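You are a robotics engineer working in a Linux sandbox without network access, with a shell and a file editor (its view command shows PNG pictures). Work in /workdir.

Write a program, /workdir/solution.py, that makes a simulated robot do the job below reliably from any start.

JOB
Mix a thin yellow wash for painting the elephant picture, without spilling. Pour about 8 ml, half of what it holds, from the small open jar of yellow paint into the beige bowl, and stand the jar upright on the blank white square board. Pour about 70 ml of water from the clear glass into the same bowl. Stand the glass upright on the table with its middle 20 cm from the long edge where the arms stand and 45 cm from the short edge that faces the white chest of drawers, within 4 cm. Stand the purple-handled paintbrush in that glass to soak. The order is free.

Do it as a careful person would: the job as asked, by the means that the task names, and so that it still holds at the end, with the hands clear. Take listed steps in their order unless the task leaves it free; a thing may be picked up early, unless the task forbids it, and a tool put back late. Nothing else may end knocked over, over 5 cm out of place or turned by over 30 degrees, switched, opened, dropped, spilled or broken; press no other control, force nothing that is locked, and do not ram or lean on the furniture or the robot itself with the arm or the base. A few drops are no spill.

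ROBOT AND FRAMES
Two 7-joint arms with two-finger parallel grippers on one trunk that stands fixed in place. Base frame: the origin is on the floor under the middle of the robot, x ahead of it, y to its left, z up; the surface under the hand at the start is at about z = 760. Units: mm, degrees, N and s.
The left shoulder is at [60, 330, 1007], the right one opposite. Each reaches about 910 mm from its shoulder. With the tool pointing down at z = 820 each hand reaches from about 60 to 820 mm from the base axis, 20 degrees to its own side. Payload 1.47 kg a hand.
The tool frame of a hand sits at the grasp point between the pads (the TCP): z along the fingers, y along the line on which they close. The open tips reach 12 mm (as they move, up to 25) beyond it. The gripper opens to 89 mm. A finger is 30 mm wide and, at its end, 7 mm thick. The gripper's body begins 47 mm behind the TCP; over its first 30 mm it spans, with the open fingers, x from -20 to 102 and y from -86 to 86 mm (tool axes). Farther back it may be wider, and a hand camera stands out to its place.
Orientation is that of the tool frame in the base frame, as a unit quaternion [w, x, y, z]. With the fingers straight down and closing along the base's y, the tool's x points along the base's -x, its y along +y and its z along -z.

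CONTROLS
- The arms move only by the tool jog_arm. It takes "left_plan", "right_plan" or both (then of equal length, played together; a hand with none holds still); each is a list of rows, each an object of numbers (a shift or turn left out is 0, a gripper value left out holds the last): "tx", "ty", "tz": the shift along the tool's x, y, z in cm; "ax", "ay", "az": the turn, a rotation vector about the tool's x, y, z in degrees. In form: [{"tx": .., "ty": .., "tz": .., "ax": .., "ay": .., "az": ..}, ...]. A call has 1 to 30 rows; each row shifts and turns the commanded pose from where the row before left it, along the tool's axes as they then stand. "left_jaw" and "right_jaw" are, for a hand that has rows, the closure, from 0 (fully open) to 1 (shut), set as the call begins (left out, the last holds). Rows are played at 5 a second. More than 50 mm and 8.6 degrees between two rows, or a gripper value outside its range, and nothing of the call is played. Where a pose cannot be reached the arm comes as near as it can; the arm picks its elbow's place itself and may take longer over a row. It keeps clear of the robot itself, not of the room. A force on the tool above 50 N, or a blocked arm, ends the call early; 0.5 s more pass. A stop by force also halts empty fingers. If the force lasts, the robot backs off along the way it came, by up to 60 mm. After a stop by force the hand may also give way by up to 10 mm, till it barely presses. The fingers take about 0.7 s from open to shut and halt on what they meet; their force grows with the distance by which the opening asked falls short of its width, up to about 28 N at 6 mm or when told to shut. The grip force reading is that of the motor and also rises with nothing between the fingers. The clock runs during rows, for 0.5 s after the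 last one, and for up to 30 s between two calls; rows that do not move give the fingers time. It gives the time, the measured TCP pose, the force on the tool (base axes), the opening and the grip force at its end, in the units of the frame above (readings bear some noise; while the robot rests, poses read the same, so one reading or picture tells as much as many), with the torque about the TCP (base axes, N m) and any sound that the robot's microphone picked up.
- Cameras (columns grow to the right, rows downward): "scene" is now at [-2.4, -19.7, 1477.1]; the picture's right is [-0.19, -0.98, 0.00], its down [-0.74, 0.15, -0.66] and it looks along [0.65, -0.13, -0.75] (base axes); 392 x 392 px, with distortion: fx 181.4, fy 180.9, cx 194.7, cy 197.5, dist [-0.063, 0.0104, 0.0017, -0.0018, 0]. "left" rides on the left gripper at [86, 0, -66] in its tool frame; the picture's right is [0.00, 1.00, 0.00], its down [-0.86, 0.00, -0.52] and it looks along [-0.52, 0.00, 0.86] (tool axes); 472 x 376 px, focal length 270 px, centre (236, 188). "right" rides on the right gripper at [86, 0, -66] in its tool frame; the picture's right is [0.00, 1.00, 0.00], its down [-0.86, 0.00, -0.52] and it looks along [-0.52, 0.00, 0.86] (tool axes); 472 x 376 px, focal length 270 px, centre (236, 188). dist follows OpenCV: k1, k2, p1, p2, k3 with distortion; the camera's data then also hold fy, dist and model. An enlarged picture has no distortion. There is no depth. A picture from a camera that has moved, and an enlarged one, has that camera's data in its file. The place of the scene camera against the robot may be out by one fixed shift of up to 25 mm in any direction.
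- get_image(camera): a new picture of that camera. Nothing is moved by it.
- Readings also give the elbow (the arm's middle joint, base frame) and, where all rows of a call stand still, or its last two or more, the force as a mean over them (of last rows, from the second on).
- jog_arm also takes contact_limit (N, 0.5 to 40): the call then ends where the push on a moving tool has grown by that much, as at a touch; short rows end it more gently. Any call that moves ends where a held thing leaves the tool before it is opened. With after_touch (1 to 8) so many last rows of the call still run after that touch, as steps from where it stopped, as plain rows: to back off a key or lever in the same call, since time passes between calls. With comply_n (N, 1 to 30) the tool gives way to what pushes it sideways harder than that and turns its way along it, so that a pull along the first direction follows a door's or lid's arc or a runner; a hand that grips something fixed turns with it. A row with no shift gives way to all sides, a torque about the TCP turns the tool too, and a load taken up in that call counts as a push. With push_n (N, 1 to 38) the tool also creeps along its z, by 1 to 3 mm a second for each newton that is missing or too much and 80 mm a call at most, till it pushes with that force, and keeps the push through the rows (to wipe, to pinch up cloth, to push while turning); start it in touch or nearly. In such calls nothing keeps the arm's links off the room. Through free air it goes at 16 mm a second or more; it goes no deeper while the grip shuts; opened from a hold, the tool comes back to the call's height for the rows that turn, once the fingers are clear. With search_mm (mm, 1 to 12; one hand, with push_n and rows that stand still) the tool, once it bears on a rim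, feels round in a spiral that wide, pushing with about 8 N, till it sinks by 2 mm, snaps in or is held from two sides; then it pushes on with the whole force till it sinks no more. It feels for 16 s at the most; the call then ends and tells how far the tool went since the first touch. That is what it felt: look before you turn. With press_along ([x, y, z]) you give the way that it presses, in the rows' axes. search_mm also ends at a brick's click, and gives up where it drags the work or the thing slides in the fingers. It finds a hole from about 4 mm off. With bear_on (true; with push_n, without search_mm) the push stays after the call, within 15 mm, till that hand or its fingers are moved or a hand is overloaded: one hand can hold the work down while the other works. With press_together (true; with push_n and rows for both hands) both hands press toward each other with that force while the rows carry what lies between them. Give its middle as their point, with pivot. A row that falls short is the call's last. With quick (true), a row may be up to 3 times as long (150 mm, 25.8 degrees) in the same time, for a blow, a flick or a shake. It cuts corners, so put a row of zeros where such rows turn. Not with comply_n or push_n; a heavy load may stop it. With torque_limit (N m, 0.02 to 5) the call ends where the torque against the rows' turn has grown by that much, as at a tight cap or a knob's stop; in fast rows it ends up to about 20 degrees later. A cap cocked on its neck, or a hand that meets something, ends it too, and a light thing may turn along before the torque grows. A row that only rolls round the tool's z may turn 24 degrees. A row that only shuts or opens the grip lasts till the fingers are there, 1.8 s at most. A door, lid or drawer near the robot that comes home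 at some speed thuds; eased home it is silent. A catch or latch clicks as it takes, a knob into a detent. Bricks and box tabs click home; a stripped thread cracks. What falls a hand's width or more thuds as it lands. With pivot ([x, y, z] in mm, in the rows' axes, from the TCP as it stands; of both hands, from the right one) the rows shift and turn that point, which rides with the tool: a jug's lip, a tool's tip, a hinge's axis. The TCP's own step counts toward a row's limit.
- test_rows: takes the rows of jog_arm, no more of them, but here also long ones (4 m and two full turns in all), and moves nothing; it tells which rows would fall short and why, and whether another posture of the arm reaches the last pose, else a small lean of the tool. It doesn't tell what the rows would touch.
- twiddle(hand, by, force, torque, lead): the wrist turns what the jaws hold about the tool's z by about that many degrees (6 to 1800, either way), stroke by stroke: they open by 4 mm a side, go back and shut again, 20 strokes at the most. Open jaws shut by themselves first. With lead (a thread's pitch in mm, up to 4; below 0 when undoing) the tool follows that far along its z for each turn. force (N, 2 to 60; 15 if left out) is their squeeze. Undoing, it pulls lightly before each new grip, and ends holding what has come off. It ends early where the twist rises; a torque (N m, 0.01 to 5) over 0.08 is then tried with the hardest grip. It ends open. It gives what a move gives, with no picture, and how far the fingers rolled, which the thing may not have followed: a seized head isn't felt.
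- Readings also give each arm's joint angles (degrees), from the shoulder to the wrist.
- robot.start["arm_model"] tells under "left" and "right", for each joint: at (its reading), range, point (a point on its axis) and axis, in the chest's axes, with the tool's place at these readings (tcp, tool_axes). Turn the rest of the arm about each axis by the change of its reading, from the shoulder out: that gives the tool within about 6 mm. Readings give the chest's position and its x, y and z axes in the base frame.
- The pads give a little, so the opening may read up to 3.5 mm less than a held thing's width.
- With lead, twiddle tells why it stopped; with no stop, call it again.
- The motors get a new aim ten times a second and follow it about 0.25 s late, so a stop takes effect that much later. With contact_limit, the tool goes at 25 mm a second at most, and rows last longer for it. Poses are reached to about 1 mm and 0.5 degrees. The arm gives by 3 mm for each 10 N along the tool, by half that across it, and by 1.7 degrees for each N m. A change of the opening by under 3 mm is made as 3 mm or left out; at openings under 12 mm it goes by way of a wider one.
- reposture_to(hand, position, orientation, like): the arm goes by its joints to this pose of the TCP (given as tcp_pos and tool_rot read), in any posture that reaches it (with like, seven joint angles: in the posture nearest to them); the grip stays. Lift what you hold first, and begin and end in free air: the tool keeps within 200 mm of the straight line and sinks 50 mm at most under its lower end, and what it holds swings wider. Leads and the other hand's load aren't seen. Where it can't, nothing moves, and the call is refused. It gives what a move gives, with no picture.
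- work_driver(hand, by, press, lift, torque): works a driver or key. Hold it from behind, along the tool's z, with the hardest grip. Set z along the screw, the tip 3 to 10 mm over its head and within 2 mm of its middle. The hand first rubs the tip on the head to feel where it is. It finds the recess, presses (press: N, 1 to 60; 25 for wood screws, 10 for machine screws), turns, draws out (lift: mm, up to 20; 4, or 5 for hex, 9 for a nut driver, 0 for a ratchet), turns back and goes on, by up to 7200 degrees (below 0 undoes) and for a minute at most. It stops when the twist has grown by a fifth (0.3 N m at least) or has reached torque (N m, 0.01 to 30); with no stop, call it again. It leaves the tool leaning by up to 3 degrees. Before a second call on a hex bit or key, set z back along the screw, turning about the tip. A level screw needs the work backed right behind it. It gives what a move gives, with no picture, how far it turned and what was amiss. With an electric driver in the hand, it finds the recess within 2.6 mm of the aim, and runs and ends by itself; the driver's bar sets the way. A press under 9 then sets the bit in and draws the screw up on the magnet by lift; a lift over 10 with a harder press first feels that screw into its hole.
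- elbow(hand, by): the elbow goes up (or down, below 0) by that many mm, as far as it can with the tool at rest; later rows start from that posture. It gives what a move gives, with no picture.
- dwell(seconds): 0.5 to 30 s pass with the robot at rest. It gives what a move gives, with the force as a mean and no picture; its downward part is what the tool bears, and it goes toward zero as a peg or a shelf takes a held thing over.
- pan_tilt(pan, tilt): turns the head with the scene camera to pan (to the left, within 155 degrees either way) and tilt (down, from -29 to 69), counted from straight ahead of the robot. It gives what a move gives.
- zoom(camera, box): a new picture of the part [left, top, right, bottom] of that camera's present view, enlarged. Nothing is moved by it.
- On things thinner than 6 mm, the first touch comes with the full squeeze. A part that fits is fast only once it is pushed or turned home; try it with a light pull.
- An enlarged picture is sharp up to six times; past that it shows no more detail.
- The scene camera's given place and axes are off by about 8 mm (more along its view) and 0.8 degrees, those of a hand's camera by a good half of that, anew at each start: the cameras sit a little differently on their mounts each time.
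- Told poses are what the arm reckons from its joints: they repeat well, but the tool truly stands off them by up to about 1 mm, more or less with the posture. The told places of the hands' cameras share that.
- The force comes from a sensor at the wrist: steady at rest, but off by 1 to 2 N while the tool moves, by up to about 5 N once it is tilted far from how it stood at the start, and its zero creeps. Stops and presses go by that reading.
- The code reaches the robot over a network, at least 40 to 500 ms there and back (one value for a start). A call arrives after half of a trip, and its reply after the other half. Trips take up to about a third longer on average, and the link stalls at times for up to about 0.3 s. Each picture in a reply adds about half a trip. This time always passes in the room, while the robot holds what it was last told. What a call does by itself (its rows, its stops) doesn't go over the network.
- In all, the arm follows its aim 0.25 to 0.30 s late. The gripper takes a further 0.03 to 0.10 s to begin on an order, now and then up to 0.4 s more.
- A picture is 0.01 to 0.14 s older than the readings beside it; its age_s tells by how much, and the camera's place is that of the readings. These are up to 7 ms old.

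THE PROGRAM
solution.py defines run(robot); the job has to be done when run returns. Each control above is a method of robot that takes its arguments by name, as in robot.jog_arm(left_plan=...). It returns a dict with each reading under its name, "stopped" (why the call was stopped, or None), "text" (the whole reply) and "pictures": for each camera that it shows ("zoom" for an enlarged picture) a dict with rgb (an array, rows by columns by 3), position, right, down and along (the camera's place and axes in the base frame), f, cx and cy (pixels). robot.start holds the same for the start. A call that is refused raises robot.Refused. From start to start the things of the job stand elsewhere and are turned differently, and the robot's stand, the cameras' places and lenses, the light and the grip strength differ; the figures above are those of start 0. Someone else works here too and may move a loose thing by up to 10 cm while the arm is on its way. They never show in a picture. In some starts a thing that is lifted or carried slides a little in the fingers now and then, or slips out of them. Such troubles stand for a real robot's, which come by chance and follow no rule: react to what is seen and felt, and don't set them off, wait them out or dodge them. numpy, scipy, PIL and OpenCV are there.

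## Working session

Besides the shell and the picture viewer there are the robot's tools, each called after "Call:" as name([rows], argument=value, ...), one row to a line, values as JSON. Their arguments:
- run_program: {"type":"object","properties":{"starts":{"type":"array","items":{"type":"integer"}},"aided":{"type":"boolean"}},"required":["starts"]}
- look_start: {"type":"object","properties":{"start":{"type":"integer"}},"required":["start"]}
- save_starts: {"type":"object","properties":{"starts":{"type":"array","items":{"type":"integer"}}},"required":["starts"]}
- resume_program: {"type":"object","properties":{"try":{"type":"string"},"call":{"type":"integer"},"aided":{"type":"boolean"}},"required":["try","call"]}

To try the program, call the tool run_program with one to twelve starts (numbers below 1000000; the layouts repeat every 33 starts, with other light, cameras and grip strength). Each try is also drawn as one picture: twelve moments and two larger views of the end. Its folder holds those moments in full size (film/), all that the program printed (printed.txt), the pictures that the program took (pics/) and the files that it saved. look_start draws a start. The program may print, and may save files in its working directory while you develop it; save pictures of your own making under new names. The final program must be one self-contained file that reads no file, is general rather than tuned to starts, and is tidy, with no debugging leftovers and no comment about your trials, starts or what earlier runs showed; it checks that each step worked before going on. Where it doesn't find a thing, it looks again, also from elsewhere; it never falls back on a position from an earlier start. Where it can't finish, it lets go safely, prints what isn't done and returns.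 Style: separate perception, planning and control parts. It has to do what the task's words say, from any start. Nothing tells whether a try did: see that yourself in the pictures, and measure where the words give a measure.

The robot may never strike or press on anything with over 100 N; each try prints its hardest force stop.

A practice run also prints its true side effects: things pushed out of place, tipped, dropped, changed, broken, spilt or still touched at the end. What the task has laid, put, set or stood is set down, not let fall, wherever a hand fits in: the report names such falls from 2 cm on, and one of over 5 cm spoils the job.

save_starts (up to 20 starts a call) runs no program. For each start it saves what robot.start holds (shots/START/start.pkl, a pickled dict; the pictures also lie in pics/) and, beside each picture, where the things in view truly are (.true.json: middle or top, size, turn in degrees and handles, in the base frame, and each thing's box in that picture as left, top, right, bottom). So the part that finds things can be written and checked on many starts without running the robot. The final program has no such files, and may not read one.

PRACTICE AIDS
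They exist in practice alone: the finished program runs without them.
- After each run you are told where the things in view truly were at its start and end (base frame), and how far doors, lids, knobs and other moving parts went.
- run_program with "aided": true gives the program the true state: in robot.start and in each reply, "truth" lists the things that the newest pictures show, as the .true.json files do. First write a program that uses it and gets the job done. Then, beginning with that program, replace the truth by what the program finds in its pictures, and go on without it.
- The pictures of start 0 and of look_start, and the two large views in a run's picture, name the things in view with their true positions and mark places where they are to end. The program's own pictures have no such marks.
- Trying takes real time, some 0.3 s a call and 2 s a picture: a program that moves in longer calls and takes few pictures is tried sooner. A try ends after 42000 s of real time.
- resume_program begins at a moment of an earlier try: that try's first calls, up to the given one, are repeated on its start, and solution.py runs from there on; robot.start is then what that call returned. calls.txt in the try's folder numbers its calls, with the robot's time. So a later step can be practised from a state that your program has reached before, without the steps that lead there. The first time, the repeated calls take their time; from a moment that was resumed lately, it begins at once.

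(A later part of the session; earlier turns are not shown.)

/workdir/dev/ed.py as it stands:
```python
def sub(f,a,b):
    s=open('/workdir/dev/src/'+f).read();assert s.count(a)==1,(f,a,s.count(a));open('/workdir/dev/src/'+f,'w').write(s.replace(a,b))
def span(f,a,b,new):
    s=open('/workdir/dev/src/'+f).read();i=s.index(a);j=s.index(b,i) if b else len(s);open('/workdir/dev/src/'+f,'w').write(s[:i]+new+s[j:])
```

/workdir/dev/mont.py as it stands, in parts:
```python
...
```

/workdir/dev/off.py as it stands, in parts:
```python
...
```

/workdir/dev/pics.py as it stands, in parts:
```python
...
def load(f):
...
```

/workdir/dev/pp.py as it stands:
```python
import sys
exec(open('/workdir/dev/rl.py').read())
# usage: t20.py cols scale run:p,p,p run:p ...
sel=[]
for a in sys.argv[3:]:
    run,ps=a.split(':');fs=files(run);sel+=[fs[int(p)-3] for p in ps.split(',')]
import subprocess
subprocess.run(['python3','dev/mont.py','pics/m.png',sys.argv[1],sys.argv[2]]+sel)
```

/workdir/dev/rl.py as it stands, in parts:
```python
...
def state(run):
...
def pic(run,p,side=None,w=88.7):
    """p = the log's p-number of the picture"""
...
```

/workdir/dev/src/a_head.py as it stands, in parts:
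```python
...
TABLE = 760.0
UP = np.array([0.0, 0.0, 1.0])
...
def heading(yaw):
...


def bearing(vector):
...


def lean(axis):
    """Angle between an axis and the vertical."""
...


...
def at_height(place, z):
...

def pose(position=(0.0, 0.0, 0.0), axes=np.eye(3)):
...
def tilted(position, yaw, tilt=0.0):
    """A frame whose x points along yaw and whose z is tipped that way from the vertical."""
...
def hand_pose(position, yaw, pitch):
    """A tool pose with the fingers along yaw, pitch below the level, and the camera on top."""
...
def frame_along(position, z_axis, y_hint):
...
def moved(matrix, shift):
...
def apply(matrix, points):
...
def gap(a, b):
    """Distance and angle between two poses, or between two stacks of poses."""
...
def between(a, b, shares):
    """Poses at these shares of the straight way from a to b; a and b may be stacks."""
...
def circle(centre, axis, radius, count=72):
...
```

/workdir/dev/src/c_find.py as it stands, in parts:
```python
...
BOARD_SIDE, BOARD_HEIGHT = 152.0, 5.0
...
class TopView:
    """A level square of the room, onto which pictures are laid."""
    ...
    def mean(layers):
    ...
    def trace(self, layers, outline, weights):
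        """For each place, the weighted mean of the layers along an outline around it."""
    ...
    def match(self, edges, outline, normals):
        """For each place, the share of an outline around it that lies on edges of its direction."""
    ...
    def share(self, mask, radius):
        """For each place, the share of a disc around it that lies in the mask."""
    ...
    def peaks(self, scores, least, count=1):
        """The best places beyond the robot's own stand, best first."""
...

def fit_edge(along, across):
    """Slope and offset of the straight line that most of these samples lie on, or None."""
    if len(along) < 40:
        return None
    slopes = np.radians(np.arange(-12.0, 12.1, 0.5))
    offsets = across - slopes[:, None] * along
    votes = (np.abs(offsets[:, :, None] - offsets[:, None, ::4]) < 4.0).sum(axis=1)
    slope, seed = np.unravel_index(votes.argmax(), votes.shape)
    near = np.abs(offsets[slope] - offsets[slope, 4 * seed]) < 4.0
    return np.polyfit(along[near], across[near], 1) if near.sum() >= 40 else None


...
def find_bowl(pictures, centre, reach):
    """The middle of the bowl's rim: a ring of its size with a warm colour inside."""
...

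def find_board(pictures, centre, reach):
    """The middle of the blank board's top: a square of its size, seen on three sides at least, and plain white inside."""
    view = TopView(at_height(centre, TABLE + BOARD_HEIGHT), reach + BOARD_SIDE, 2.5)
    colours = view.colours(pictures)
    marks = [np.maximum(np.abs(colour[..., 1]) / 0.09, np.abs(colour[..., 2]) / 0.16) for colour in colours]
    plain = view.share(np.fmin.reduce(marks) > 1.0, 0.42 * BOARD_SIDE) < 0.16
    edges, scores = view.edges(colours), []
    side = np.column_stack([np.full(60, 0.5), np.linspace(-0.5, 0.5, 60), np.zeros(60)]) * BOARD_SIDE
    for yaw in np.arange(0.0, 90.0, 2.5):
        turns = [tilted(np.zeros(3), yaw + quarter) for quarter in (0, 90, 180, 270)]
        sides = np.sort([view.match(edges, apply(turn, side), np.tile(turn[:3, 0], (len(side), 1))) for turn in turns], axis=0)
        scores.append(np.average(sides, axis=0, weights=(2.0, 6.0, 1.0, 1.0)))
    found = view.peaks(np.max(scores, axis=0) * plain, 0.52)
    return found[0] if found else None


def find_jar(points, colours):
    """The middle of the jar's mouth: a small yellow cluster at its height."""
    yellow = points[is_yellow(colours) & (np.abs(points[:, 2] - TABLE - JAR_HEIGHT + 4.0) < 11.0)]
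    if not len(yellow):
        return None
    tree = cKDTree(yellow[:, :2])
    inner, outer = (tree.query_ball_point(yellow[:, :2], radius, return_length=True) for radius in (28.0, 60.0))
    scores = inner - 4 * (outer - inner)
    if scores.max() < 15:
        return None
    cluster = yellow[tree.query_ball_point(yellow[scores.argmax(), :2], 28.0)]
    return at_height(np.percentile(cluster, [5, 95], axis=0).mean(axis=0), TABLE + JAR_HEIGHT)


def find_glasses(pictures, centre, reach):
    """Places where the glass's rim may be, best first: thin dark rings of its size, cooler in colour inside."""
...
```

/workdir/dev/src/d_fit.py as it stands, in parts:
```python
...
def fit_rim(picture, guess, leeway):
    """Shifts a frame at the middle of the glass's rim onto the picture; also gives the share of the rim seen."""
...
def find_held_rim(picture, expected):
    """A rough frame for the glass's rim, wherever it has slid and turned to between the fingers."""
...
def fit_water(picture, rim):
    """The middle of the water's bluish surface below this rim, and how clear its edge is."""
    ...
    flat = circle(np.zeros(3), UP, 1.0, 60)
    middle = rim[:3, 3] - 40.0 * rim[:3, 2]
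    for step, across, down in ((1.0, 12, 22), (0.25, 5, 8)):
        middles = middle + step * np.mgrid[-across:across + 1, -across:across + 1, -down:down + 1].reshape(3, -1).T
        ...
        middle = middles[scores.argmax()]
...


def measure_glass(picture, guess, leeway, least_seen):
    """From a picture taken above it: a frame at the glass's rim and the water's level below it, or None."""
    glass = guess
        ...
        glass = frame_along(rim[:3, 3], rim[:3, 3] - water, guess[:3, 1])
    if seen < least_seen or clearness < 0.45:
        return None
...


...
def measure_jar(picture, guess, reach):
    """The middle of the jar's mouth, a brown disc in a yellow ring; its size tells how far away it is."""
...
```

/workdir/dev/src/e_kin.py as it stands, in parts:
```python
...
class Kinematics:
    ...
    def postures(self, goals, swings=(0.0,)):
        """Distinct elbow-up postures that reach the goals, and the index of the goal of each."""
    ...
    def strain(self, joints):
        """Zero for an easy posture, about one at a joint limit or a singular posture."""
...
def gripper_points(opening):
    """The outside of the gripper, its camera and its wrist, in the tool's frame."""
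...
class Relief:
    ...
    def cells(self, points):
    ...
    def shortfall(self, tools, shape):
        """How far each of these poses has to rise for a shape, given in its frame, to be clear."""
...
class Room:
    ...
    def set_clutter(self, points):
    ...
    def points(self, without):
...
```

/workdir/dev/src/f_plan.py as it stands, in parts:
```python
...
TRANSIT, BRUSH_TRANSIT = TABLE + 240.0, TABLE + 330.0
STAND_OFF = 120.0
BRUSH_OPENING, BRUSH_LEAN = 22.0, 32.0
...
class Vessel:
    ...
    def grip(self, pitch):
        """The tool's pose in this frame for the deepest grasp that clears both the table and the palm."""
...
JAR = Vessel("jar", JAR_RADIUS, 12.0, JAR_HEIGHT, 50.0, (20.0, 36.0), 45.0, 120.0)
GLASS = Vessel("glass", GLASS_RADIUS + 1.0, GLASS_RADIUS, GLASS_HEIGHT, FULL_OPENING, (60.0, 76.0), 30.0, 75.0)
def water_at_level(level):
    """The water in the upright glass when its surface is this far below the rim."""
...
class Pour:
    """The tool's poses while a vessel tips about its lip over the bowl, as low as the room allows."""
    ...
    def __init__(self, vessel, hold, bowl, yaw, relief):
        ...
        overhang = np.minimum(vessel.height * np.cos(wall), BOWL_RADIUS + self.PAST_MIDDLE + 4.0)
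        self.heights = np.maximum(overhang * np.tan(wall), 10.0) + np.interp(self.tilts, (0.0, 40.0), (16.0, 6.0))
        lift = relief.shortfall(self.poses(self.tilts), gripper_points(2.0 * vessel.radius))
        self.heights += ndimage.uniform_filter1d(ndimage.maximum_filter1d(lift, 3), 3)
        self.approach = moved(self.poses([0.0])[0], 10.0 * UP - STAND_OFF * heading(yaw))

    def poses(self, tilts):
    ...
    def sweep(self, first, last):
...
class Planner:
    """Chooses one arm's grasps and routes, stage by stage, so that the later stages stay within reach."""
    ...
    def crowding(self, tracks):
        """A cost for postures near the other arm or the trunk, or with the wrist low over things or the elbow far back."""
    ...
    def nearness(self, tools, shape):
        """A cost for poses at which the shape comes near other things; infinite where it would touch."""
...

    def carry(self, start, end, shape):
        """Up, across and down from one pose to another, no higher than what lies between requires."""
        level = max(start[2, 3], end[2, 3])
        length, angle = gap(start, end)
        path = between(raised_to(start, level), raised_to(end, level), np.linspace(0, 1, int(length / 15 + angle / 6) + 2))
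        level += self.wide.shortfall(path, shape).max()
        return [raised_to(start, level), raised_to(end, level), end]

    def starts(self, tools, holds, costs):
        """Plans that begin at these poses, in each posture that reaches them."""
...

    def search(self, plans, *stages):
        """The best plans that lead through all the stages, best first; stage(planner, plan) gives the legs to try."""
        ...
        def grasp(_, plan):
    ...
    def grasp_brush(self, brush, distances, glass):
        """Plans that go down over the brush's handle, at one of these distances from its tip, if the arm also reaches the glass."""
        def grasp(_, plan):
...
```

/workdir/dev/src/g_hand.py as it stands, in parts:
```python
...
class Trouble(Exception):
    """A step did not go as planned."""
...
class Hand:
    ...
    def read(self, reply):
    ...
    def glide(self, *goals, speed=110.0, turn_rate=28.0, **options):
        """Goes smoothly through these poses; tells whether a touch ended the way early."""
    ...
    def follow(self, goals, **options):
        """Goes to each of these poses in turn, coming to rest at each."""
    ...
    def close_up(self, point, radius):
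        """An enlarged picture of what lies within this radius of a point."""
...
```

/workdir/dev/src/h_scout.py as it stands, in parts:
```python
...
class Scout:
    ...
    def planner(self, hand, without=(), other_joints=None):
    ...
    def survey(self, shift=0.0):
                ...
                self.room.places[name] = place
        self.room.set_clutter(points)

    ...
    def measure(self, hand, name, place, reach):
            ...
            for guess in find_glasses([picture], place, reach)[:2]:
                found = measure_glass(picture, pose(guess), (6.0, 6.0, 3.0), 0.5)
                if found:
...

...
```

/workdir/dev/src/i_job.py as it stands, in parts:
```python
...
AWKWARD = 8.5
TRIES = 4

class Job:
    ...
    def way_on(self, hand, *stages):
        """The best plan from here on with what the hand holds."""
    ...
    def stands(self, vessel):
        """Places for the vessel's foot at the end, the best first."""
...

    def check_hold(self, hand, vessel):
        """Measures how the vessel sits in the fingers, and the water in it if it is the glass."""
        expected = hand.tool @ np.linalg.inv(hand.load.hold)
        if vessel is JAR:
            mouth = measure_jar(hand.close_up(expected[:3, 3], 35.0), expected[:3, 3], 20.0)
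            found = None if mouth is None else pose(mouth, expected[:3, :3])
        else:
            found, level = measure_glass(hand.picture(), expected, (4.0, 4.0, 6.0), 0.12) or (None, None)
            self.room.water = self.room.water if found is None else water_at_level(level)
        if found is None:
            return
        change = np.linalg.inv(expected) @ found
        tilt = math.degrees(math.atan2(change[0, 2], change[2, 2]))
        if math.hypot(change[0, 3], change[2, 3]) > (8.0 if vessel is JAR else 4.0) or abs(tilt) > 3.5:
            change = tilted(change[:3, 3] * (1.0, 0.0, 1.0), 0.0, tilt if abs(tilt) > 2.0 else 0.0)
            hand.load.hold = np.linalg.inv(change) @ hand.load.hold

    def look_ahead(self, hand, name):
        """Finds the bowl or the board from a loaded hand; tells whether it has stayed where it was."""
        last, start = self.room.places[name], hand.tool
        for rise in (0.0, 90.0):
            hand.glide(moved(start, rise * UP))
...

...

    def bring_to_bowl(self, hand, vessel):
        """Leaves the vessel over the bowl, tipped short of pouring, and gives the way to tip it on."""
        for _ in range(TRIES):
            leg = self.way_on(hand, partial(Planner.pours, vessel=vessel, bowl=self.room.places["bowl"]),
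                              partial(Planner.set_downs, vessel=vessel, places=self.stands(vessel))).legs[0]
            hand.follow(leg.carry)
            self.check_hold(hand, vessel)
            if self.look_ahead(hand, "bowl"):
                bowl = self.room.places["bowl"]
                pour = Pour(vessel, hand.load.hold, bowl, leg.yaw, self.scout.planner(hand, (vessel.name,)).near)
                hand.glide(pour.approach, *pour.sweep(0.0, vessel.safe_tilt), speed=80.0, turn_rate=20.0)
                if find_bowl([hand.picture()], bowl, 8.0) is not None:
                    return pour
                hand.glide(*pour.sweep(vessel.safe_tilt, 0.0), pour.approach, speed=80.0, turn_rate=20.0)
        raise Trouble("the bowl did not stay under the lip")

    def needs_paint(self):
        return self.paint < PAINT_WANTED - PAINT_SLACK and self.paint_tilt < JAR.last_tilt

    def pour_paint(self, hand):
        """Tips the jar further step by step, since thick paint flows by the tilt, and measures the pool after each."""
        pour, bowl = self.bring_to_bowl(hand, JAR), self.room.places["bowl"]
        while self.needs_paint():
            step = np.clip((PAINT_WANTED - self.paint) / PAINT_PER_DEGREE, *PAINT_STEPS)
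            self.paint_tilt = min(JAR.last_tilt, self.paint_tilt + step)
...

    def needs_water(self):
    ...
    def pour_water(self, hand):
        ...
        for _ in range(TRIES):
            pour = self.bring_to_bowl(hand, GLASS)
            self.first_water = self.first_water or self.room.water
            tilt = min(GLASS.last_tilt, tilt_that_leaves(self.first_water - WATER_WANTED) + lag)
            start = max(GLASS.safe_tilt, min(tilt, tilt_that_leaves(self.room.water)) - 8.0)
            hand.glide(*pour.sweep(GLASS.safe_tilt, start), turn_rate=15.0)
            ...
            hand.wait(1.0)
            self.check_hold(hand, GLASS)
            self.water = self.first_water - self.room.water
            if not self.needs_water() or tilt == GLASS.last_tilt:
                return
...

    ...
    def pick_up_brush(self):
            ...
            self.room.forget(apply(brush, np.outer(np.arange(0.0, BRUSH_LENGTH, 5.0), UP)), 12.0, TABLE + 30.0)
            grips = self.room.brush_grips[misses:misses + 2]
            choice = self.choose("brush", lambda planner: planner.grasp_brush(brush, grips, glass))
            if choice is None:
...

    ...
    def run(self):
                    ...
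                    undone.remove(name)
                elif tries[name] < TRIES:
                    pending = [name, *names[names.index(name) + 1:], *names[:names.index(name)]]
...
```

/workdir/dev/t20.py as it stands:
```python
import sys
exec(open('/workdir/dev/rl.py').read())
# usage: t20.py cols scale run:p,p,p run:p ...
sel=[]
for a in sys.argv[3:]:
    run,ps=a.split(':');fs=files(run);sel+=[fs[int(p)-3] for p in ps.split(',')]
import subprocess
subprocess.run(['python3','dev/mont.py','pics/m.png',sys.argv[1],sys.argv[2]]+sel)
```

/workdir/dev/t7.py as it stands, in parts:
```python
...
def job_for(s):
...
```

```bash
cd /workdir && python3 - <<'EOF'
exec(open('dev/ed.py').read())
span('c_find.py','def find_board','def find_jar','''def find_board(pictures, centre, reach):
    """The middle of the blank board's top: a square of its size, seen on three sides at least, and plain white inside."""
    view = TopView(at_height(centre, TABLE + BOARD_HEIGHT), reach + BOARD_SIDE, 2.5)
    colours = view.colours(pictures)
    marks = [np.max([colour[..., 1] / 0.09, colour[..., 2] / 0.16, colour[..., 2] / -0.3], axis=0) for colour in colours]
    plain = view.share(np.fmin.reduce(marks) > 1.0, 0.42 * BOARD_SIDE) < 0.16
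    edges, in_view = view.edges(colours), np.isfinite(view.mean(colours)).astype(np.float32)
    side = np.column_stack([np.full(60, 0.5), np.linspace(-0.5, 0.5, 60), np.zeros(60)]) * BOARD_SIDE

    def side_score(yaw):
        line = apply(tilted(np.zeros(3), yaw), side)
        seen = view.trace(in_view, line, np.ones((len(line), 1)))
        return view.match(edges, line, np.tile(heading(yaw), (len(line), 1))) / np.maximum(seen, 0.5)

    scores = [np.average(np.sort([side_score(yaw + quarter) for quarter in (0, 90, 180, 270)], axis=0),
                         axis=0, weights=(2.0, 6.0, 1.0, 1.0)) for yaw in np.arange(0.0, 90.0, 2.5)]
    found = view.peaks(np.max(scores, axis=0) * plain, 0.46)
    return found[0] if found else None


''')
EOF
grep -n "brush" runs/024_start36/log.txt | cut -c1-250 | head -12; cat dev/t7.py dev/t12.py
```

```text
67:[ 353.0 c153 p49] brush_is_done () -> False 
69:[ 362.2 c157 p50] measure (left, brush, [344.    9.3 764. ], 45.00) -> [456.4  -5.6 763. ]z[-0.99, 0.14, 0.0]  | true [362.0, 7.0, 763.0] tilt 0
70:[ 362.2 c157 p50] locate (brush) -> [456.4  -5.6 763. ]z[-0.99, 0.14, 0.0]  | true [362.0, 7.0, 763.0] tilt 0
71:[ 362.2 c157 p50] choose (brush, function) -> None  | true [362.0, 7.0, 763.0] tilt 0
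72:[ 362.2 c157 p50] pick_up_brush () RAISED Trouble('no arm has a way to handle the brush')
77:[ 458.7 c217 p78] brush_is_done () -> False 
79:[ 466.8 c220 p79] measure (left, brush, [344.8   9.2 764. ], 45.00) -> [456.   -5.6 763. ]z[-0.99, 0.14, 0.0]  | true [362.0, 7.0, 763.0] tilt 0
80:[ 466.8 c220 p79] locate (brush) -> [456.   -5.6 763. ]z[-0.99, 0.14, 0.0]  | true [362.0, 7.0, 763.0] tilt 0
81:[ 466.8 c220 p79] choose (brush, function) -> None  | true [362.0, 7.0, 763.0] tilt 0
82:[ 466.8 c220 p79] pick_up_brush () RAISED Trouble('no arm has a way to handle the brush')
87:[ 569.7 c283 p107] brush_is_done () -> False 
89:[ 577.5 c286 p108] measure (left, brush, [344.1   9.1 764. ], 45.00) -> [456.5  -5.5 763. ]z[-0.99, 0.14, 0.0]  | true [362.0, 7.0, 763.0] tilt 0
exec(open('/workdir/dev/off.py').read())
for f in sorted(glob.glob('/workdir/dev/src/[g-i]_*.py')): exec(compile(open(f).read(),f,'exec'))
class FR:
    def __init__(s,n): s.start=pickle.load(open(f'shots/{n}/start.pkl','rb'))
def job_for(s):
    J=Job(FR(s));R=J.room
    R.places=dict(jar=at_height(cen(s,'paint jar'),798),glass=at_height(cen(s,'rinsing glass'),845),bowl=at_height(cen(s,'bead bowl'),801),board=at_height(cen(s,'blank board'),765))
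    R.glass_goal=cen(s,'craft table top')-[210,300,0]
    if s in S18: R.set_clutter(pickle.load(open(f'dev/cloud{s}.pkl','rb'))[0])
    return J
def show(pl,t):
    if not pl: return 'NONE %.1fs'%t
    p=pl[0];return 'cost %.1f pitch %d yaws %s legs %s h %s q6 %d %.1fs'%(p.cost,round(90-lean(-p.legs[0].poses[0][:3,2])),[round(l.yaw) for l in p.legs],[round(float(l.cost),1) for l in p.legs],[round(l.carry[0][2,3]) for l in p.legs],abs(p.track[:,5]).min(),t)
exec(open('/workdir/dev/t7.py').read())
for s in map(int,sys.argv[1:]):
    J=job_for(s);R=J.room;g=R.places['glass']=at_height(R.glass_goal,845);R.places['jar']=at_height(R.places['board'],803)
    b=layout(s).get('flat paintbrush')
    al=-heading(b['yaw']);brush=frame_along(at_height(b['centre'],763)-94.5*al,al,np.cross(UP,al));out=f"{s} {b['centre'][:2]} {b['yaw']}"
    c=apply(np.linalg.inv(brush),R.clutter);c=c[(abs(c[:,1])<30)&(abs(c[:,2]-135)<30)]
    if len(c): out+=f' clutter {len(c)} h{abs(c[:,0]).max()+3:.0f}'
    opts=[]
    for h in J.hands:
        pl=J.scout.planner(h,('brush',));P=pl.grasp_brush(brush,[135.,125.],g)
        out+=f" {h.side} {P[0].cost:.1f}" if P else f" {h.side} NONE"
        if P: opts.append((P[0].cost,h.side,h,P[0]))
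    if opts:
        _,_,h,p=min(opts)
        for i,plan in enumerate(J.scout.planner(h).insertions(g,p.hold)):
            v=J.scout.planner(J.scout.other(h),(),plan.track).watch(g+60*UP,plan.legs[0].yaw)
            if v: out+=f" watch#{i} cost {plan.cost:.1f} yaw {plan.legs[0].yaw:.0f} rel {wrap(bearing(v[0][:3,2])-plan.legs[0].yaw):.0f} {v[0][:3,3].round()} q5 {plan.track[0,4]:.0f}";break
        else: out+=' NO WATCH'
    print(out)
```

```bash
cd /workdir && cat > dev/t25.py <<'EOF'
exec(open('/workdir/dev/t7.py').read())
exec(open('/workdir/dev/rl.py').read().split('\n',1)[1])
J=job_for(3);R=J.room;st,L=state('024_start36');R.places=st['places'];R.clutter=st['clutter'];print(R.places)
al=np.array([-.99,.14,0]);brush=frame_along([456.4,-5.6,763],al,np.cross(UP,al))
for h in J.hands:
    pl=J.scout.planner(h,('brush',))
    for d in (115,135,155):
        t=hand_pose(at_height(apply(brush,(0,0,d)),785),bearing(al),90)
        pts=gripper_points(22.0);P=apply(moved(t,12*UP),pts);sh=pl.tight.heights[pl.tight.cells(P)]-P[:,2]
        j,_=h.kinematics.postures(np.array([t]),(-35,0,35))
        print(h.side,d,pl.nearness([moved(t,12*UP)],pts),P[sh.argmax()],sh.max(),len(j),h.kinematics.strain(j).round(1) if len(j) else None, pl.crowding(j[:,None]) if len(j) else None,[round(p.cost,1) for p in pl.grasp_brush(brush,[d],R.places['glass'])])
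EOF
python3 dev/t25.py; python3 dev/pp.py 2 1 024_start36:50,12
```

```text
{'bowl': array([363., -98., 801.]), 'board': array([313.5, 401. , 765. ]), 'jar': array([317.88, 398.84, 798.  ]), 'glass': array([ 411.77, -252.29,  845.32]), 'brush': array([344.67,   9.18, 764.  ])}
left 115 0.5 [358.93  19.29 772.  ] -10.0 3 [0. 0. 0.] [0.   0.32 1.15] [np.float64(1.7)]
left 135 inf [221.73  27.58 844.  ] 64.0 3 [0. 0. 0.] [0.   0.5  1.04] []
left 155 inf [222.39  27.49 844.  ] 60.0 3 [0. 0. 0.] [0.37 0.69 1.08] []
right 115 0.5 [358.93  19.29 772.  ] -10.0 3 [0. 0. 0.] [0.   0.5  1.49] [np.float64(1.7)]
right 135 inf [221.73  27.58 844.  ] 64.0 3 [0. 0. 0.] [0.02 0.7  1.51] []
right 155 inf [222.39  27.49 844.  ] 60.0 3 [0. 0. 0.] [0.41 0.94 1.57] []
```

View /workdir/pics/m.png

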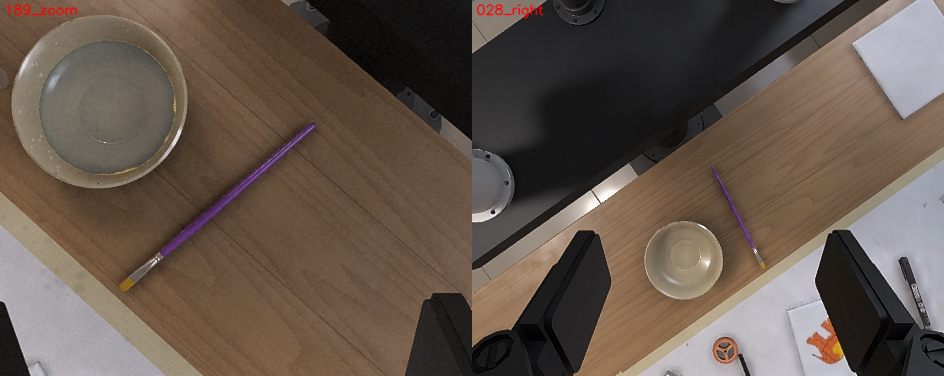

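```bash
cd /workdir && cat > dev/t26.py <<'EOF'
exec(open('/workdir/dev/rl.py').read())
ims=[]
for d in sorted(glob.glob('/workdir/runs/024*_start*/state.pkl')):
    st=pickle.load(open(d,'rb'));c=st['clutter'];im=np.full((340,560,3),255,'uint8')
    s=int(d.split('start')[1].split('/')[0])%33
    px=lambda p:(int((700-p[1])*.4),int((1000-p[0])*.4))
    for p in c[np.argsort(c[:,2])]:
        h=p[2]-760;cv2.circle(im,px(p),1,(200,200,200) if h<25 else (0,180,0) if h<60 else (255,0,0) if h<100 else (0,0,255),-1)
    for n,p in st['places'].items(): cv2.putText(im,n[:3],px(p),0,.4,(0,0,0))
    cv2.line(im,px((st['goal'][0]-200,700)),px((st['goal'][0]-200,-700)),(0,0,0))
    cv2.putText(im,str(s),(5,15),0,.5,(0,0,0));cv2.rectangle(im,(0,0),(559,339),(0,0,0));ims.append(im)
cv2.imwrite('pics/m.png',np.vstack([np.hstack(ims[i:i+3]) for i in (0,3,6)]))
EOF
python3 dev/t26.py
```

```text
(no output)
```

View /workdir/pics/m.png

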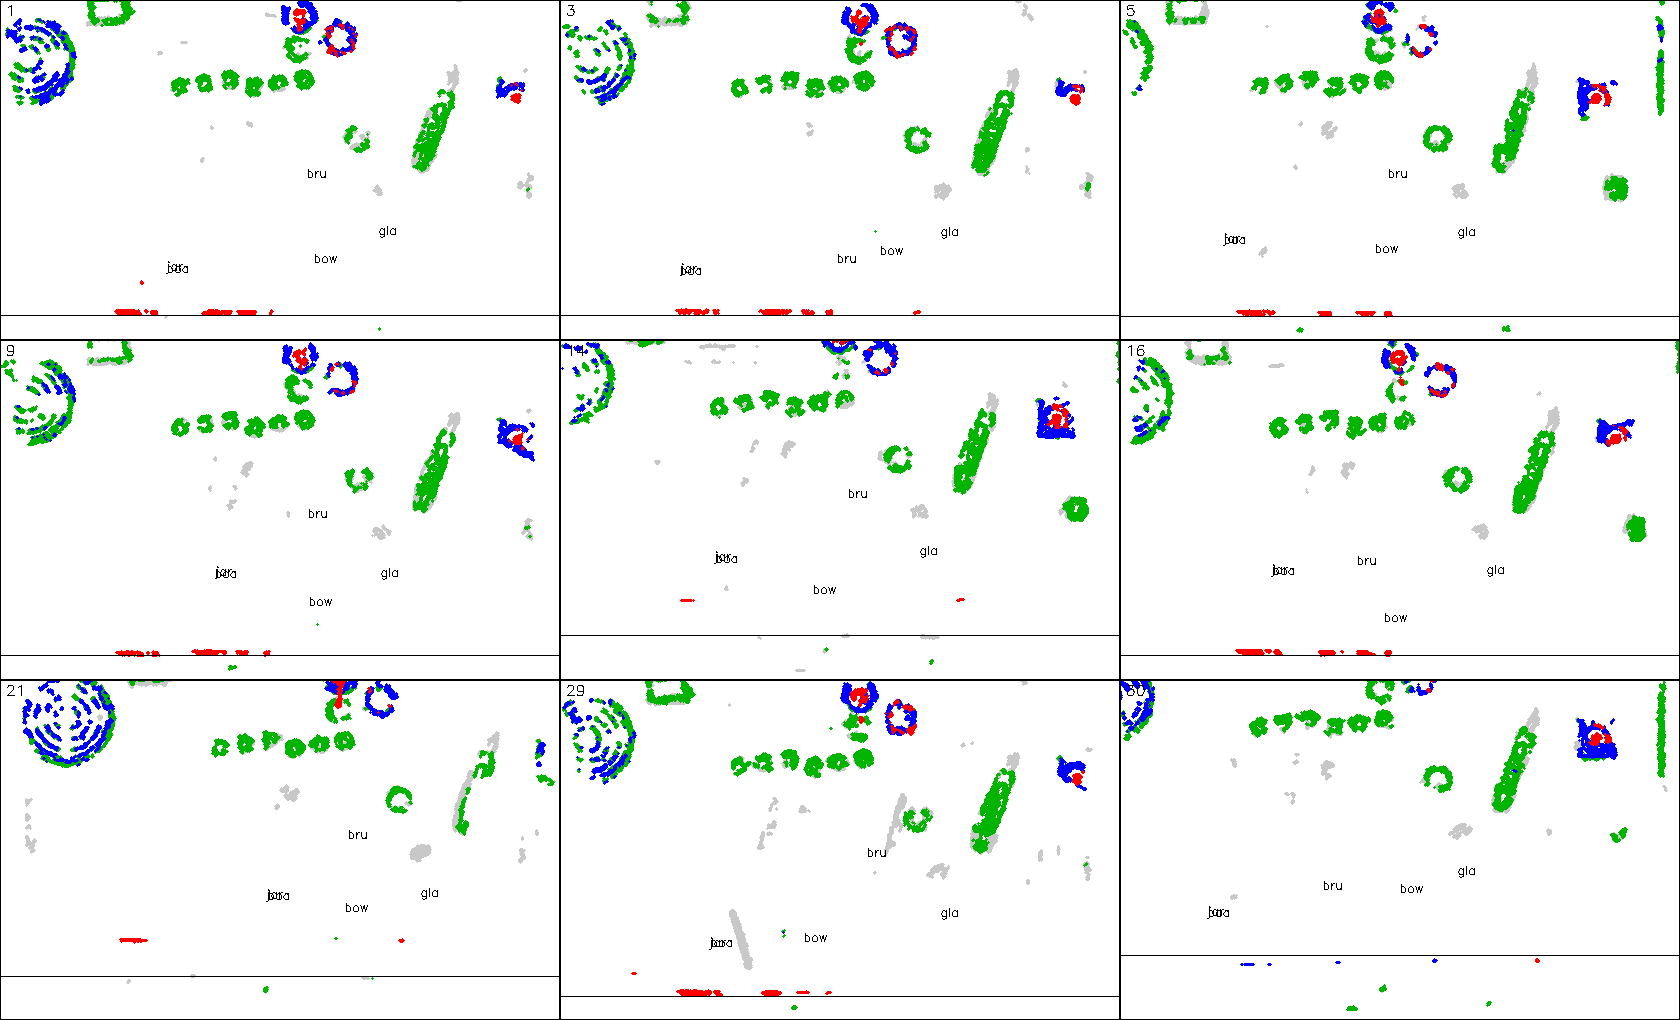

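```bash
cd /workdir && python3 - <<'EOF'
exec(open('dev/ed.py').read())
sub('c_find.py','''def fit_edge(''','''def without_slivers(points):
    """Drops raised points that float in thin groups of their own, which come from mismatched edges."""
    cells = ((points[:, :2] - points[:, :2].min(axis=0)) // 8.0).astype(int)
    grid = np.zeros(cells.max(axis=0) + 1, bool)
    grid[tuple(cells.T)] = True
    labels = ndimage.label(grid, np.ones((3, 3)))[0][tuple(cells.T)]
    groups = (points[labels == label] for label in np.unique(labels))
    return np.vstack([group for group in groups if group[:, 2].min() < TABLE + 25.0
                      or len(group) > 2 and np.linalg.eigvalsh(np.cov(group[:, :2].T))[0] > 3.5 ** 2])


def fit_edge(''')
sub('h_scout.py','self.room.set_clutter(points)','self.room.set_clutter(without_slivers(points))')
sub('d_fit.py','''    middle = rim[:3, 3] - 40.0 * rim[:3, 2]
    for step, across, down in ((1.0, 12, 22), (0.25, 5, 8)):''','''    middle = rim[:3, 3] - 44.0 * rim[:3, 2]
    for step, across, down in ((1.0, 12, 26), (0.25, 5, 8)):''')
sub('f_plan.py','np.interp(self.tilts, (0.0, 40.0), (16.0, 6.0))','np.interp(self.tilts, (0.0, 25.0, 45.0), (30.0, 20.0, 6.0))')
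sub('f_plan.py','level += self.wide.shortfall(path, shape).max()','level += self.wide.shortfall([moved(tool, -SAG * UP) for tool in path], shape).max()')
sub('f_plan.py','STAND_OFF = 120.0','STAND_OFF, SAG = 120.0, 12.0')
EOF
sed -i "s/c=st\['clutter'\]/c=without_slivers(st['clutter'])/" dev/t26.py; python3 dev/t26.py; python3 -c "
import cv2;im=cv2.imread('/workdir/pics/m.png');cv2.imwrite('/workdir/pics/m.png',cv2.resize(im,None,fx=.6,fy=.6,interpolation=cv2.INTER_AREA))"
```

```text
(no output)
```

View /workdir/pics/m.png

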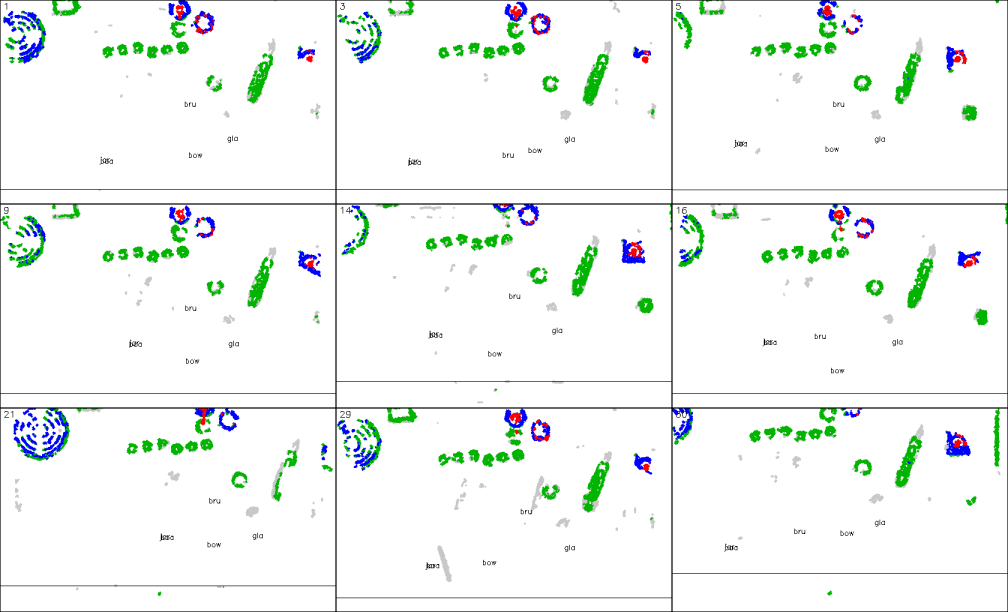

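```bash
cd /workdir && sed -n 8,42p runs/024_start42/log.txt | cut -c1-210; grep -E "^(9[89]|10[0-9]|11[01]) " runs/024_start42/moves.txt | cut -c1-150; grep -E "^(7[89]|8[0-6]) " runs/024_start47/moves.txt | cut -c1-150
```

```text
[ 102.1 c68 p32] locate (jar) -> [853.7  72.4 798. ]z[0.0, 0.0, 1.0]  | true [854.0, 72.0, 779.0] tilt 0
[ 102.1 c68 p32] choose (jar, function, 8.50) -> None  | true [854.0, 72.0, 779.0] tilt 0
[ 110.7 c70 p32] reaches (([846.1  74.9 840. ]z[0.61, -0.2, -0.77], [846.1  74.9 795. ]z[0.61, -0.2, -0.77], [846.1  74.9 830. ]z[0.61, -0.2, -0.77], [846.1  74.9 869.4]z[0.61, -0.2, -0.77], [425.8 289.8 869.4]
[ 110.7 c70 p32] choose (jar, function) -> (left, Plan(cost 2.7 yaws [-18, -98] pitch 50 q6 18))  | true [854.0, 72.0, 779.0] tilt 0
[ 116.6 c73 p33] measure_jar (Picture, [853.7  72.4 798. ], 20.00) -> [855.4  72.2 799.1] 
[ 116.6 c73 p33] measure (left, jar, [853.7  72.4 798. ], 20.00) -> [855.3  72.2 798. ]z[0.0, 0.0, 1.0]  | true [854.0, 72.0, 779.0] tilt 0
[ 127.2 c77 p33] pick_up (jar, True) -> (left, False)  | true [854.0, 72.0, 814.0] tilt 1
[ 127.2 c78 p33] reaches (([848.   74.3 869.8]z[0.61, -0.21, -0.77], [427.3 289.5 869.8]z[-0.1, -0.64, -0.77], [427.3 289.5 860. ]z[-0.1, -0.64, -0.77], [409.2 170.9 860. ]z[-0.1, -0.64, -0.77], [409.2 170.9 80
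[ 127.2 c78 p33] way_on (left, partial) -> Plan(cost 0.6 yaws [-99] pitch 50 q6 19)  w 32.0 hold [-8.  0. -3.]z[0.64, 0.0, -0.77]
[ 139.2 c83 p34] measure (left, board, [408. 163. 765.], 125.00) -> [411.  163.5 765. ]z[0.0, 0.0, 1.0]  | true [411.0, 164.0, 762.0] tilt 0
[ 139.2 c83 p34] look_ahead (left, board) -> True  | true [411.0, 164.0, 762.0] tilt 0
[ 150.1 c86 p34]   STOP jog_arm  as was asked; the commanded pose now lies on the row's line, as far along as the tool got
[ 155.9 c88 p34] set_down (left, jar) -> None  | true [408.0, 164.0, 784.0] tilt 0
[ 155.9 c88 p34] paint_is_done () -> False 
[ 162.2 c92 p35] measure_jar (Picture, [408. 163. 803.], 45.00) -> [408.5 164.5 807.4] 
[ 162.2 c92 p35] measure (left, jar, [408. 163. 803.], 45.00) -> [408.3 164.2 803. ]z[0.0, 0.0, 1.0]  | true [408.0, 164.0, 784.0] tilt 0
[ 162.2 c92 p35] locate (jar) -> [408.3 164.2 803. ]z[0.0, 0.0, 1.0]  | true [408.0, 164.0, 784.0] tilt 0
[ 176.4 c96 p35] reaches (([411.6 157.  845. ]z[-0.36, 0.79, -0.5], [411.6 157.  797. ]z[-0.36, 0.79, -0.5], [411.6 157.  832. ]z[-0.36, 0.79, -0.5], [411.6 157.  858.8]z[-0.36, 0.79, -0.5], [ 366.3 -199.2  858
[ 176.4 c96 p35] choose (jar, function, inf) -> (right, Plan(cost 2.9 yaws [115, 104, 104] pitch 30 q6 34))  | true [408.0, 164.0, 784.0] tilt 0
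[ 182.3 c99 p36] measure_jar (Picture, [408.3 164.2 803. ], 20.00) -> [409.2 162.9 800.3] 
[ 182.3 c99 p36] measure (right, jar, [408.3 164.2 803. ], 20.00) -> [409.4 162.7 803. ]z[0.0, 0.0, 1.0]  | true [408.0, 164.0, 784.0] tilt 0
[ 193.1 c103 p36] pick_up (jar, True) -> (right, True)  | true [408.0, 164.0, 818.0] tilt 0
[ 193.1 c104 p36] reaches (([413.  155.5 858.8]z[-0.36, 0.78, -0.5], [ 366.3 -199.2  858.8]z[-0.2, 0.84, -0.5], [ 366.3 -199.2  858.8]z[-0.2, 0.84, -0.5], [338.  -82.6 848.8]z[-0.2, 0.84, -0.5], [336.9 -77.9 84
[ 193.1 c104 p36] way_on (right, partial, partial) -> Plan(cost 2.8 yaws [104, 104] pitch 30 q6 35)  w 30.8 hold [-8.  0. -6.]z[0.87, 0.0, -0.5]
[ 197.2 c106 p36]   STOP jog_arm  10 (right hand): the held thing left the tool; the commanded pose is now the measured one
[ 197.2 c106 p36] bring_to_bowl (right, jar) RAISED Slipped('the jar slipped out of the fingers')
[ 197.2 c106 p36] pour_paint (right) RAISED Slipped('the jar slipped out of the fingers')
[ 210.8 c111 p36] make_safe (Slipped) -> None 
[ 210.8 c111 p36] paint_is_done () -> False 
[ 213.9 c113 p37] measure_jar (Picture, [408.3 164.2 803. ], 45.00) -> None 
[ 213.9 c113 p37] measure (left, jar, [408.3 164.2 803. ], 45.00) -> None  | true [394.0, 115.0, 784.0] tilt 0
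[ 223.5 c122 p41] measure_jar (Picture, [392.  120.1 798. ], 45.00) -> [394.2 116.  808.3] 
[ 223.5 c122 p41] measure (left, jar, [392.  120.1 798. ], 45.00) -> [393.8 115.4 798. ]z[0.0, 0.0, 1.0]  | true [394.0, 115.0, 784.0] tilt 0
[ 223.5 c122 p41] locate (jar) -> [393.8 115.4 798. ]z[0.0, 0.0, 1.0]  | true [394.0, 115.0, 784.0] tilt 0
[ 236.6 c125 p41] reaches (([396.9 108.  840. ]z[-0.34, 0.8, -0.5], [396.9 108.  792. ]z[-0.34, 0.8, -0.5], [396.9 108.  827. ]z[-0.34, 0.8, -0.5], [396.9 108.  858.8]z[-0.34, 0.8, -0.5], [ 366.3 -199.2  858.8]
98 182.3 jog_arm right [412.0, 156.7, 844.8] [  34.   32.    5.  108.   76.   57. -133.] 50.0 [0.5, 0.3, -0.6] 
100 183.9 jog_arm right [412.5, 155.6, 845.0] [  33.   33.    5.  108.   76.   58. -134.] 50.0 [0.2, 0.3, -0.5] 
101 188.1 jog_arm right [412.8, 155.4, 797.5] [  34.   38.    4.  106.   79.   57. -138.] 50.0 [0.5, 0.3, -0.4] 
102 190.5 jog_arm right [412.8, 155.4, 797.5] [  34.   38.    4.  106.   79.   57. -138.] 30.8 [0.7, 0.4, -0.3] 
103 193.1 jog_arm right [413.0, 155.5, 831.7] [  34.   34.    4.  107.   77.   58. -134.] 30.8 [0.3, 0.3, -1.0] 
105 194.8 jog_arm right [413.4, 154.4, 858.9] [  34.   31.    4.  108.   76.   59. -132.] 30.8 [0.5, 0.3, -1.1] 
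106 197.2 jog_arm right [400.0, 59.4, 859.0] [  28.   20.    1.  124.   77.   62. -139.] 0.0 [0.4, 0.6, -0.8] 
107 199.6 jog_arm right [399.9, 59.2, 858.6] [  28.   20.    1.  124.   77.   62. -139.] 50.0 [0.5, 0.4, -0.7] 
108 202.2 jog_arm right [399.8, 59.8, 1000.3] [  27.    4.    1.  122.   68.   68. -120.] 50.0 [0.6, 0.2, -0.7] 
109 204.6 jog_arm right [399.8, 59.8, 1000.3] [  27.    4.    1.  122.   68.   68. -120.] 88.8 [0.6, 0.2, -0.7] 
110 208.6 reposture_to right [290.9, -728.9, 1152.6] [-57. -10.  -3. 100.  -0.  80.   0.] 88.8 [0.1, 0.3, 0.4] 
111 210.8 jog_arm right [289.8, -730.0, 1152.4] [-57. -10.  -3. 100.  -1.  80.   1.] 88.8 [0.3, 0.1, 0.4] 
78 128.4 jog_arm left [705.9, 343.8, 839.9] [ -41.   40.   33.  105.   72.   36. -128.] 50.1 [1.5, 1.2, 0.2] 
79 132.7 jog_arm left [705.8, 343.4, 792.2] [ -41.   47.   34.  103.   73.   33. -134.] 50.1 [1.4, 1.3, 0.4] 
80 135.2 jog_arm left [705.8, 343.4, 792.3] [ -41.   47.   34.  103.   73.   33. -134.] 31.1 [1.5, 1.4, 0.6] 
81 137.5 jog_arm left [705.7, 343.1, 826.7] [ -41.   42.   34.  104.   72.   34. -130.] 0.0 [1.4, 1.3, 0.4] 
82 140.0 jog_arm left [705.9, 342.9, 826.9] [ -41.   42.   34.  104.   72.   34. -130.] 50.1 [1.3, 1.3, 0.5] 
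83 143.1 jog_arm left [705.4, 343.4, 999.6] [ -43.   22.   34.  105.   64.   44. -107.] 50.1 [1.3, 1.4, 0.3] 
84 145.6 jog_arm left [705.4, 343.3, 999.5] [ -43.   22.   34.  105.   64.   44. -107.] 88.8 [1.4, 1.4, 0.3] 
85 149.4 reposture_to left [292.1, 729.1, 1152.4] [-60. -10.  -0. 100.  -0.  80.   0.] 88.8 [0.3, 0.1, 0.4] 
86 151.7 jog_arm left [289.9, 729.6, 1152.4] [-60. -10.  -0. 100.   0.  80.   0.] 88.8 [0.3, 0.3, 0.4] 
```

```bash
cd /workdir && python3 - <<'EOF'
exec(open('dev/ed.py').read())
span('f_plan.py','    def carry(self','    def starts(','''    def carry(self, start, end, shape):
        """Up, across and down from one pose to another, no higher than what lies between requires."""
        length, angle = gap(start, end)
        path = between(moved(start, -SAG * UP), moved(end, -SAG * UP), np.linspace(0, 1, int(length / 15 + angle / 6) + 2))
        rise = self.wide.shortfall(path, shape).max() * UP
        return [moved(start, rise), moved(end, rise), end]

''')
sub('f_plan.py','moved(self.poses([0.0])[0], 10.0 * UP - STAND_OFF * heading(yaw))','moved(self.poses([0.0])[0], -STAND_OFF * heading(yaw))')
span('i_job.py','    def check_hold(','    def look_ahead(','''    def check_hold(self, hand, vessel):
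        """Measures how the upright vessel sits in the fingers, and the glass's water; tells whether the grasp is still good."""
        expected = hand.tool @ np.linalg.inv(hand.load.hold)
        if vessel is JAR:
            mouth = measure_jar(hand.close_up(expected[:3, 3], 35.0), expected[:3, 3], 20.0)
            if mouth is None:
                return False
            found = pose(mouth, expected[:3, :3])
        else:
            picture = hand.picture()
            found = find_held_rim(picture, expected)
            found, level = measure_glass(picture, found, (4.0, 4.0, 6.0)) or (found, None)
            self.room.water = self.room.water if level is None else water_at_level(level)
        change = np.linalg.inv(expected) @ found
        slide, tilt = math.hypot(change[0, 3], change[2, 3]), math.degrees(math.atan2(change[0, 2], change[2, 2]))
        if slide > (8.0 if vessel is JAR else 4.0) or abs(tilt) > 3.5:
            change = tilted(change[:3, 3] * (1.0, 0.0, 1.0), 0.0, tilt if abs(tilt) > 2.0 else 0.0)
            hand.load.hold = np.linalg.inv(change) @ hand.load.hold
        return slide < 10.0 and abs(tilt) < 6.0

''')
span('i_job.py','    def bring_to_bowl(','    def needs_paint(','''    def bring_to_bowl(self, hand, vessel):
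        """Leaves the vessel over the bowl, tipped short of pouring, and gives the way to tip it on; None if it needs a new grasp."""
        for _ in range(TRIES):
            leg = self.way_on(hand, partial(Planner.pours, vessel=vessel, bowl=self.room.places["bowl"]),
                              partial(Planner.set_downs, vessel=vessel, places=self.stands(vessel))).legs[0]
            hand.follow(leg.carry)
            if not self.check_hold(hand, vessel):
                return None
            if self.look_ahead(hand, "bowl"):
                bowl = self.room.places["bowl"]
                pour = Pour(vessel, hand.load.hold, bowl, leg.yaw, self.scout.planner(hand, (vessel.name,)).near)
                hand.glide(pour.approach, *pour.sweep(0.0, vessel.safe_tilt), speed=80.0, turn_rate=20.0)
                picture, expected = hand.picture(), hand.tool @ np.linalg.inv(hand.load.hold)
                slide, turn = (0.0, 0.0) if vessel is JAR else gap(find_held_rim(picture, expected), expected)
                if slide < 8.0 and turn < 10.0 and find_bowl([picture], bowl, 8.0) is not None:
                    return pour
                hand.glide(*pour.sweep(vessel.safe_tilt, 0.0), pour.approach, speed=80.0, turn_rate=20.0)
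        raise Trouble("the lip did not stay over the bowl")

''')
sub('i_job.py','''        while self.needs_paint():
            step =''','''        if pour is None:
            return
        while self.needs_paint():
            step =''')
sub('i_job.py','''            pour = self.bring_to_bowl(hand, GLASS)
''','''            pour = self.bring_to_bowl(hand, GLASS)
            if pour is None:
                return
''')
sub('i_job.py','''            self.check_hold(hand, GLASS)
            self.water = self.first_water - self.room.water
            if not self.needs_water() or tilt == GLASS.last_tilt:''','''            holds = self.check_hold(hand, GLASS)
            self.water = self.first_water - self.room.water
            if not (holds and self.needs_water()) or tilt == GLASS.last_tilt:''')
sub('d_fit.py','def measure_glass(picture, guess, leeway, least_seen):','def measure_glass(picture, guess, leeway):')
sub('d_fit.py','if seen < least_seen or clearness','if seen < 0.5 or clearness')
sub('h_scout.py','(6.0, 6.0, 3.0), 0.5)','(6.0, 6.0, 3.0))')
sub('i_job.py','TRIES = 4','TRIES, STEP_TRIES = 4, 6')
sub('i_job.py','elif tries[name] < TRIES:','elif tries[name] < STEP_TRIES:')
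sub('i_job.py','if tries[name] < TRIES:','if tries[name] < STEP_TRIES:')
sub('i_job.py','''            grips = self.room.brush_grips[misses:misses + 2]
''','''            grips = self.room.brush_grips[misses:]
''')
EOF
cat > dev/t27.py <<'EOF'
exec(open('/workdir/dev/rl.py').read())
# standing glass measurements, and safe-tilt rim checks
for d in sorted(glob.glob('/workdir/runs/024*_start*/state.pkl')):
    run=d.split('/')[-2];o=[];n=0
    for l in open(f'runs/{run}/log.txt'):
        m=re.search(r'p(\d+)\] measure \((\w+), glass, \[(.*?)\], ([\d.]+).*true (\[.*\])',l)
        if m and n<4 and not (n and int(m[1])<140 and run.endswith('49')):
            n+=1;P=pic(run,int(m[1]),m[2]);c=np.array(m[3].split(),float);g=find_glasses([P],c,float(m[4]))
            r=measure_glass(P,pose(g[0]),(6,6,3));o.append(None if r is None else '%s %.1f %.0f s%.2f'%((r[0][:2,3]-eval(m[5])[:2]).round(0),lean(r[0][:3,2]),r[1],fit_rim(P,r[0],(6,6,3))[1]))
        m=re.search(r'p(\d+)\] bring_to_bowl \((\w+), glass',l)
        if m:
            P=pic(run,int(m[1]),m[2],67.6);pitch=round((90-lean(-P.tool[:3,2]))/5)*5-30;E=P.tool@np.linalg.inv(GLASS.grip(pitch));o.append('TILT %s'%np.round(gap(find_held_rim(P,E),E)))
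    print(run[4:],*o,sep=' | ')
EOF
python3 dev/t27.py
```

```text
start100 | [2. 1.] 0.9 32 s0.97 | [2. 0.] 0.3 33 s0.96 | [1. 1.] 1.0 32 s0.97 | TILT [1. 0.] | [1. 0.] 0.8 57 s1.00
start36 | [-0. -0.] 1.3 32 s0.98 | [-0.  0.] 1.2 32 s0.97 | [1. 1.] 1.4 32 s0.97 | TILT [1. 3.] | [ 1. -1.] 0.6 56 s0.98
start38 | [2. 0.] 0.6 33 s0.97 | [2. 0.] 0.0 33 s1.00 | [1. 1.] 0.6 31 s0.96 | TILT [0. 3.] | [-1.  2.] 1.2 57 s0.96
start42 | [ 1. -1.] 0.7 33 s0.97 | [ 1. -1.] 0.6 33 s0.98 | [ 1. -1.] 1.3 32 s0.97 | TILT [2. 0.] | [ 1. -2.] 1.0 59 s0.96
start47 | [ 1. -0.] 1.4 33 s0.95 | [ 1. -0.] 1.5 32 s0.96 | [ 2. -0.] 0.6 32 s0.91 | TILT [4. 3.] | [ 1. -1.] 1.0 60 s0.99
start49 | [-1. -0.] 0.0 34 s1.00 | [-0. -0.] 0.1 33 s0.98 | [1. 0.] 0.6 31 s0.98 | TILT [25. 12.] | [ 0. -1.] 0.5 72 s0.95
start54 | [-2. -0.] 1.2 32 s0.99 | [-2. -0.] 1.2 33 s0.99 | [0. 0.] 1.0 32 s0.99 | TILT [2. 3.] | [-1. -1.] 0.5 57 s0.99
start62 | [4. 1.] 1.7 32 s0.98 | [ 4. -0.] 1.4 34 s0.99 | [1. 0.] 0.9 31 s0.98 | TILT [0. 0.] | [-0.  3.] 1.5 55 s0.98
start63 | [ 2. -0.] 0.0 33 s0.99 | [ 2. -0.] 0.1 33 s0.97 | [1. 0.] 0.6 32 s0.98 | TILT [1. 3.] | [1. 0.] 0.8 58 s0.85
start65 | [3. 1.] 0.6 31 s0.99 | [3. 1.] 0.5 33 s1.00 | [3. 1.] 0.6 32 s0.99 | [3. 1.] 0.5 33 s0.99 | TILT [2. 6.]
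```

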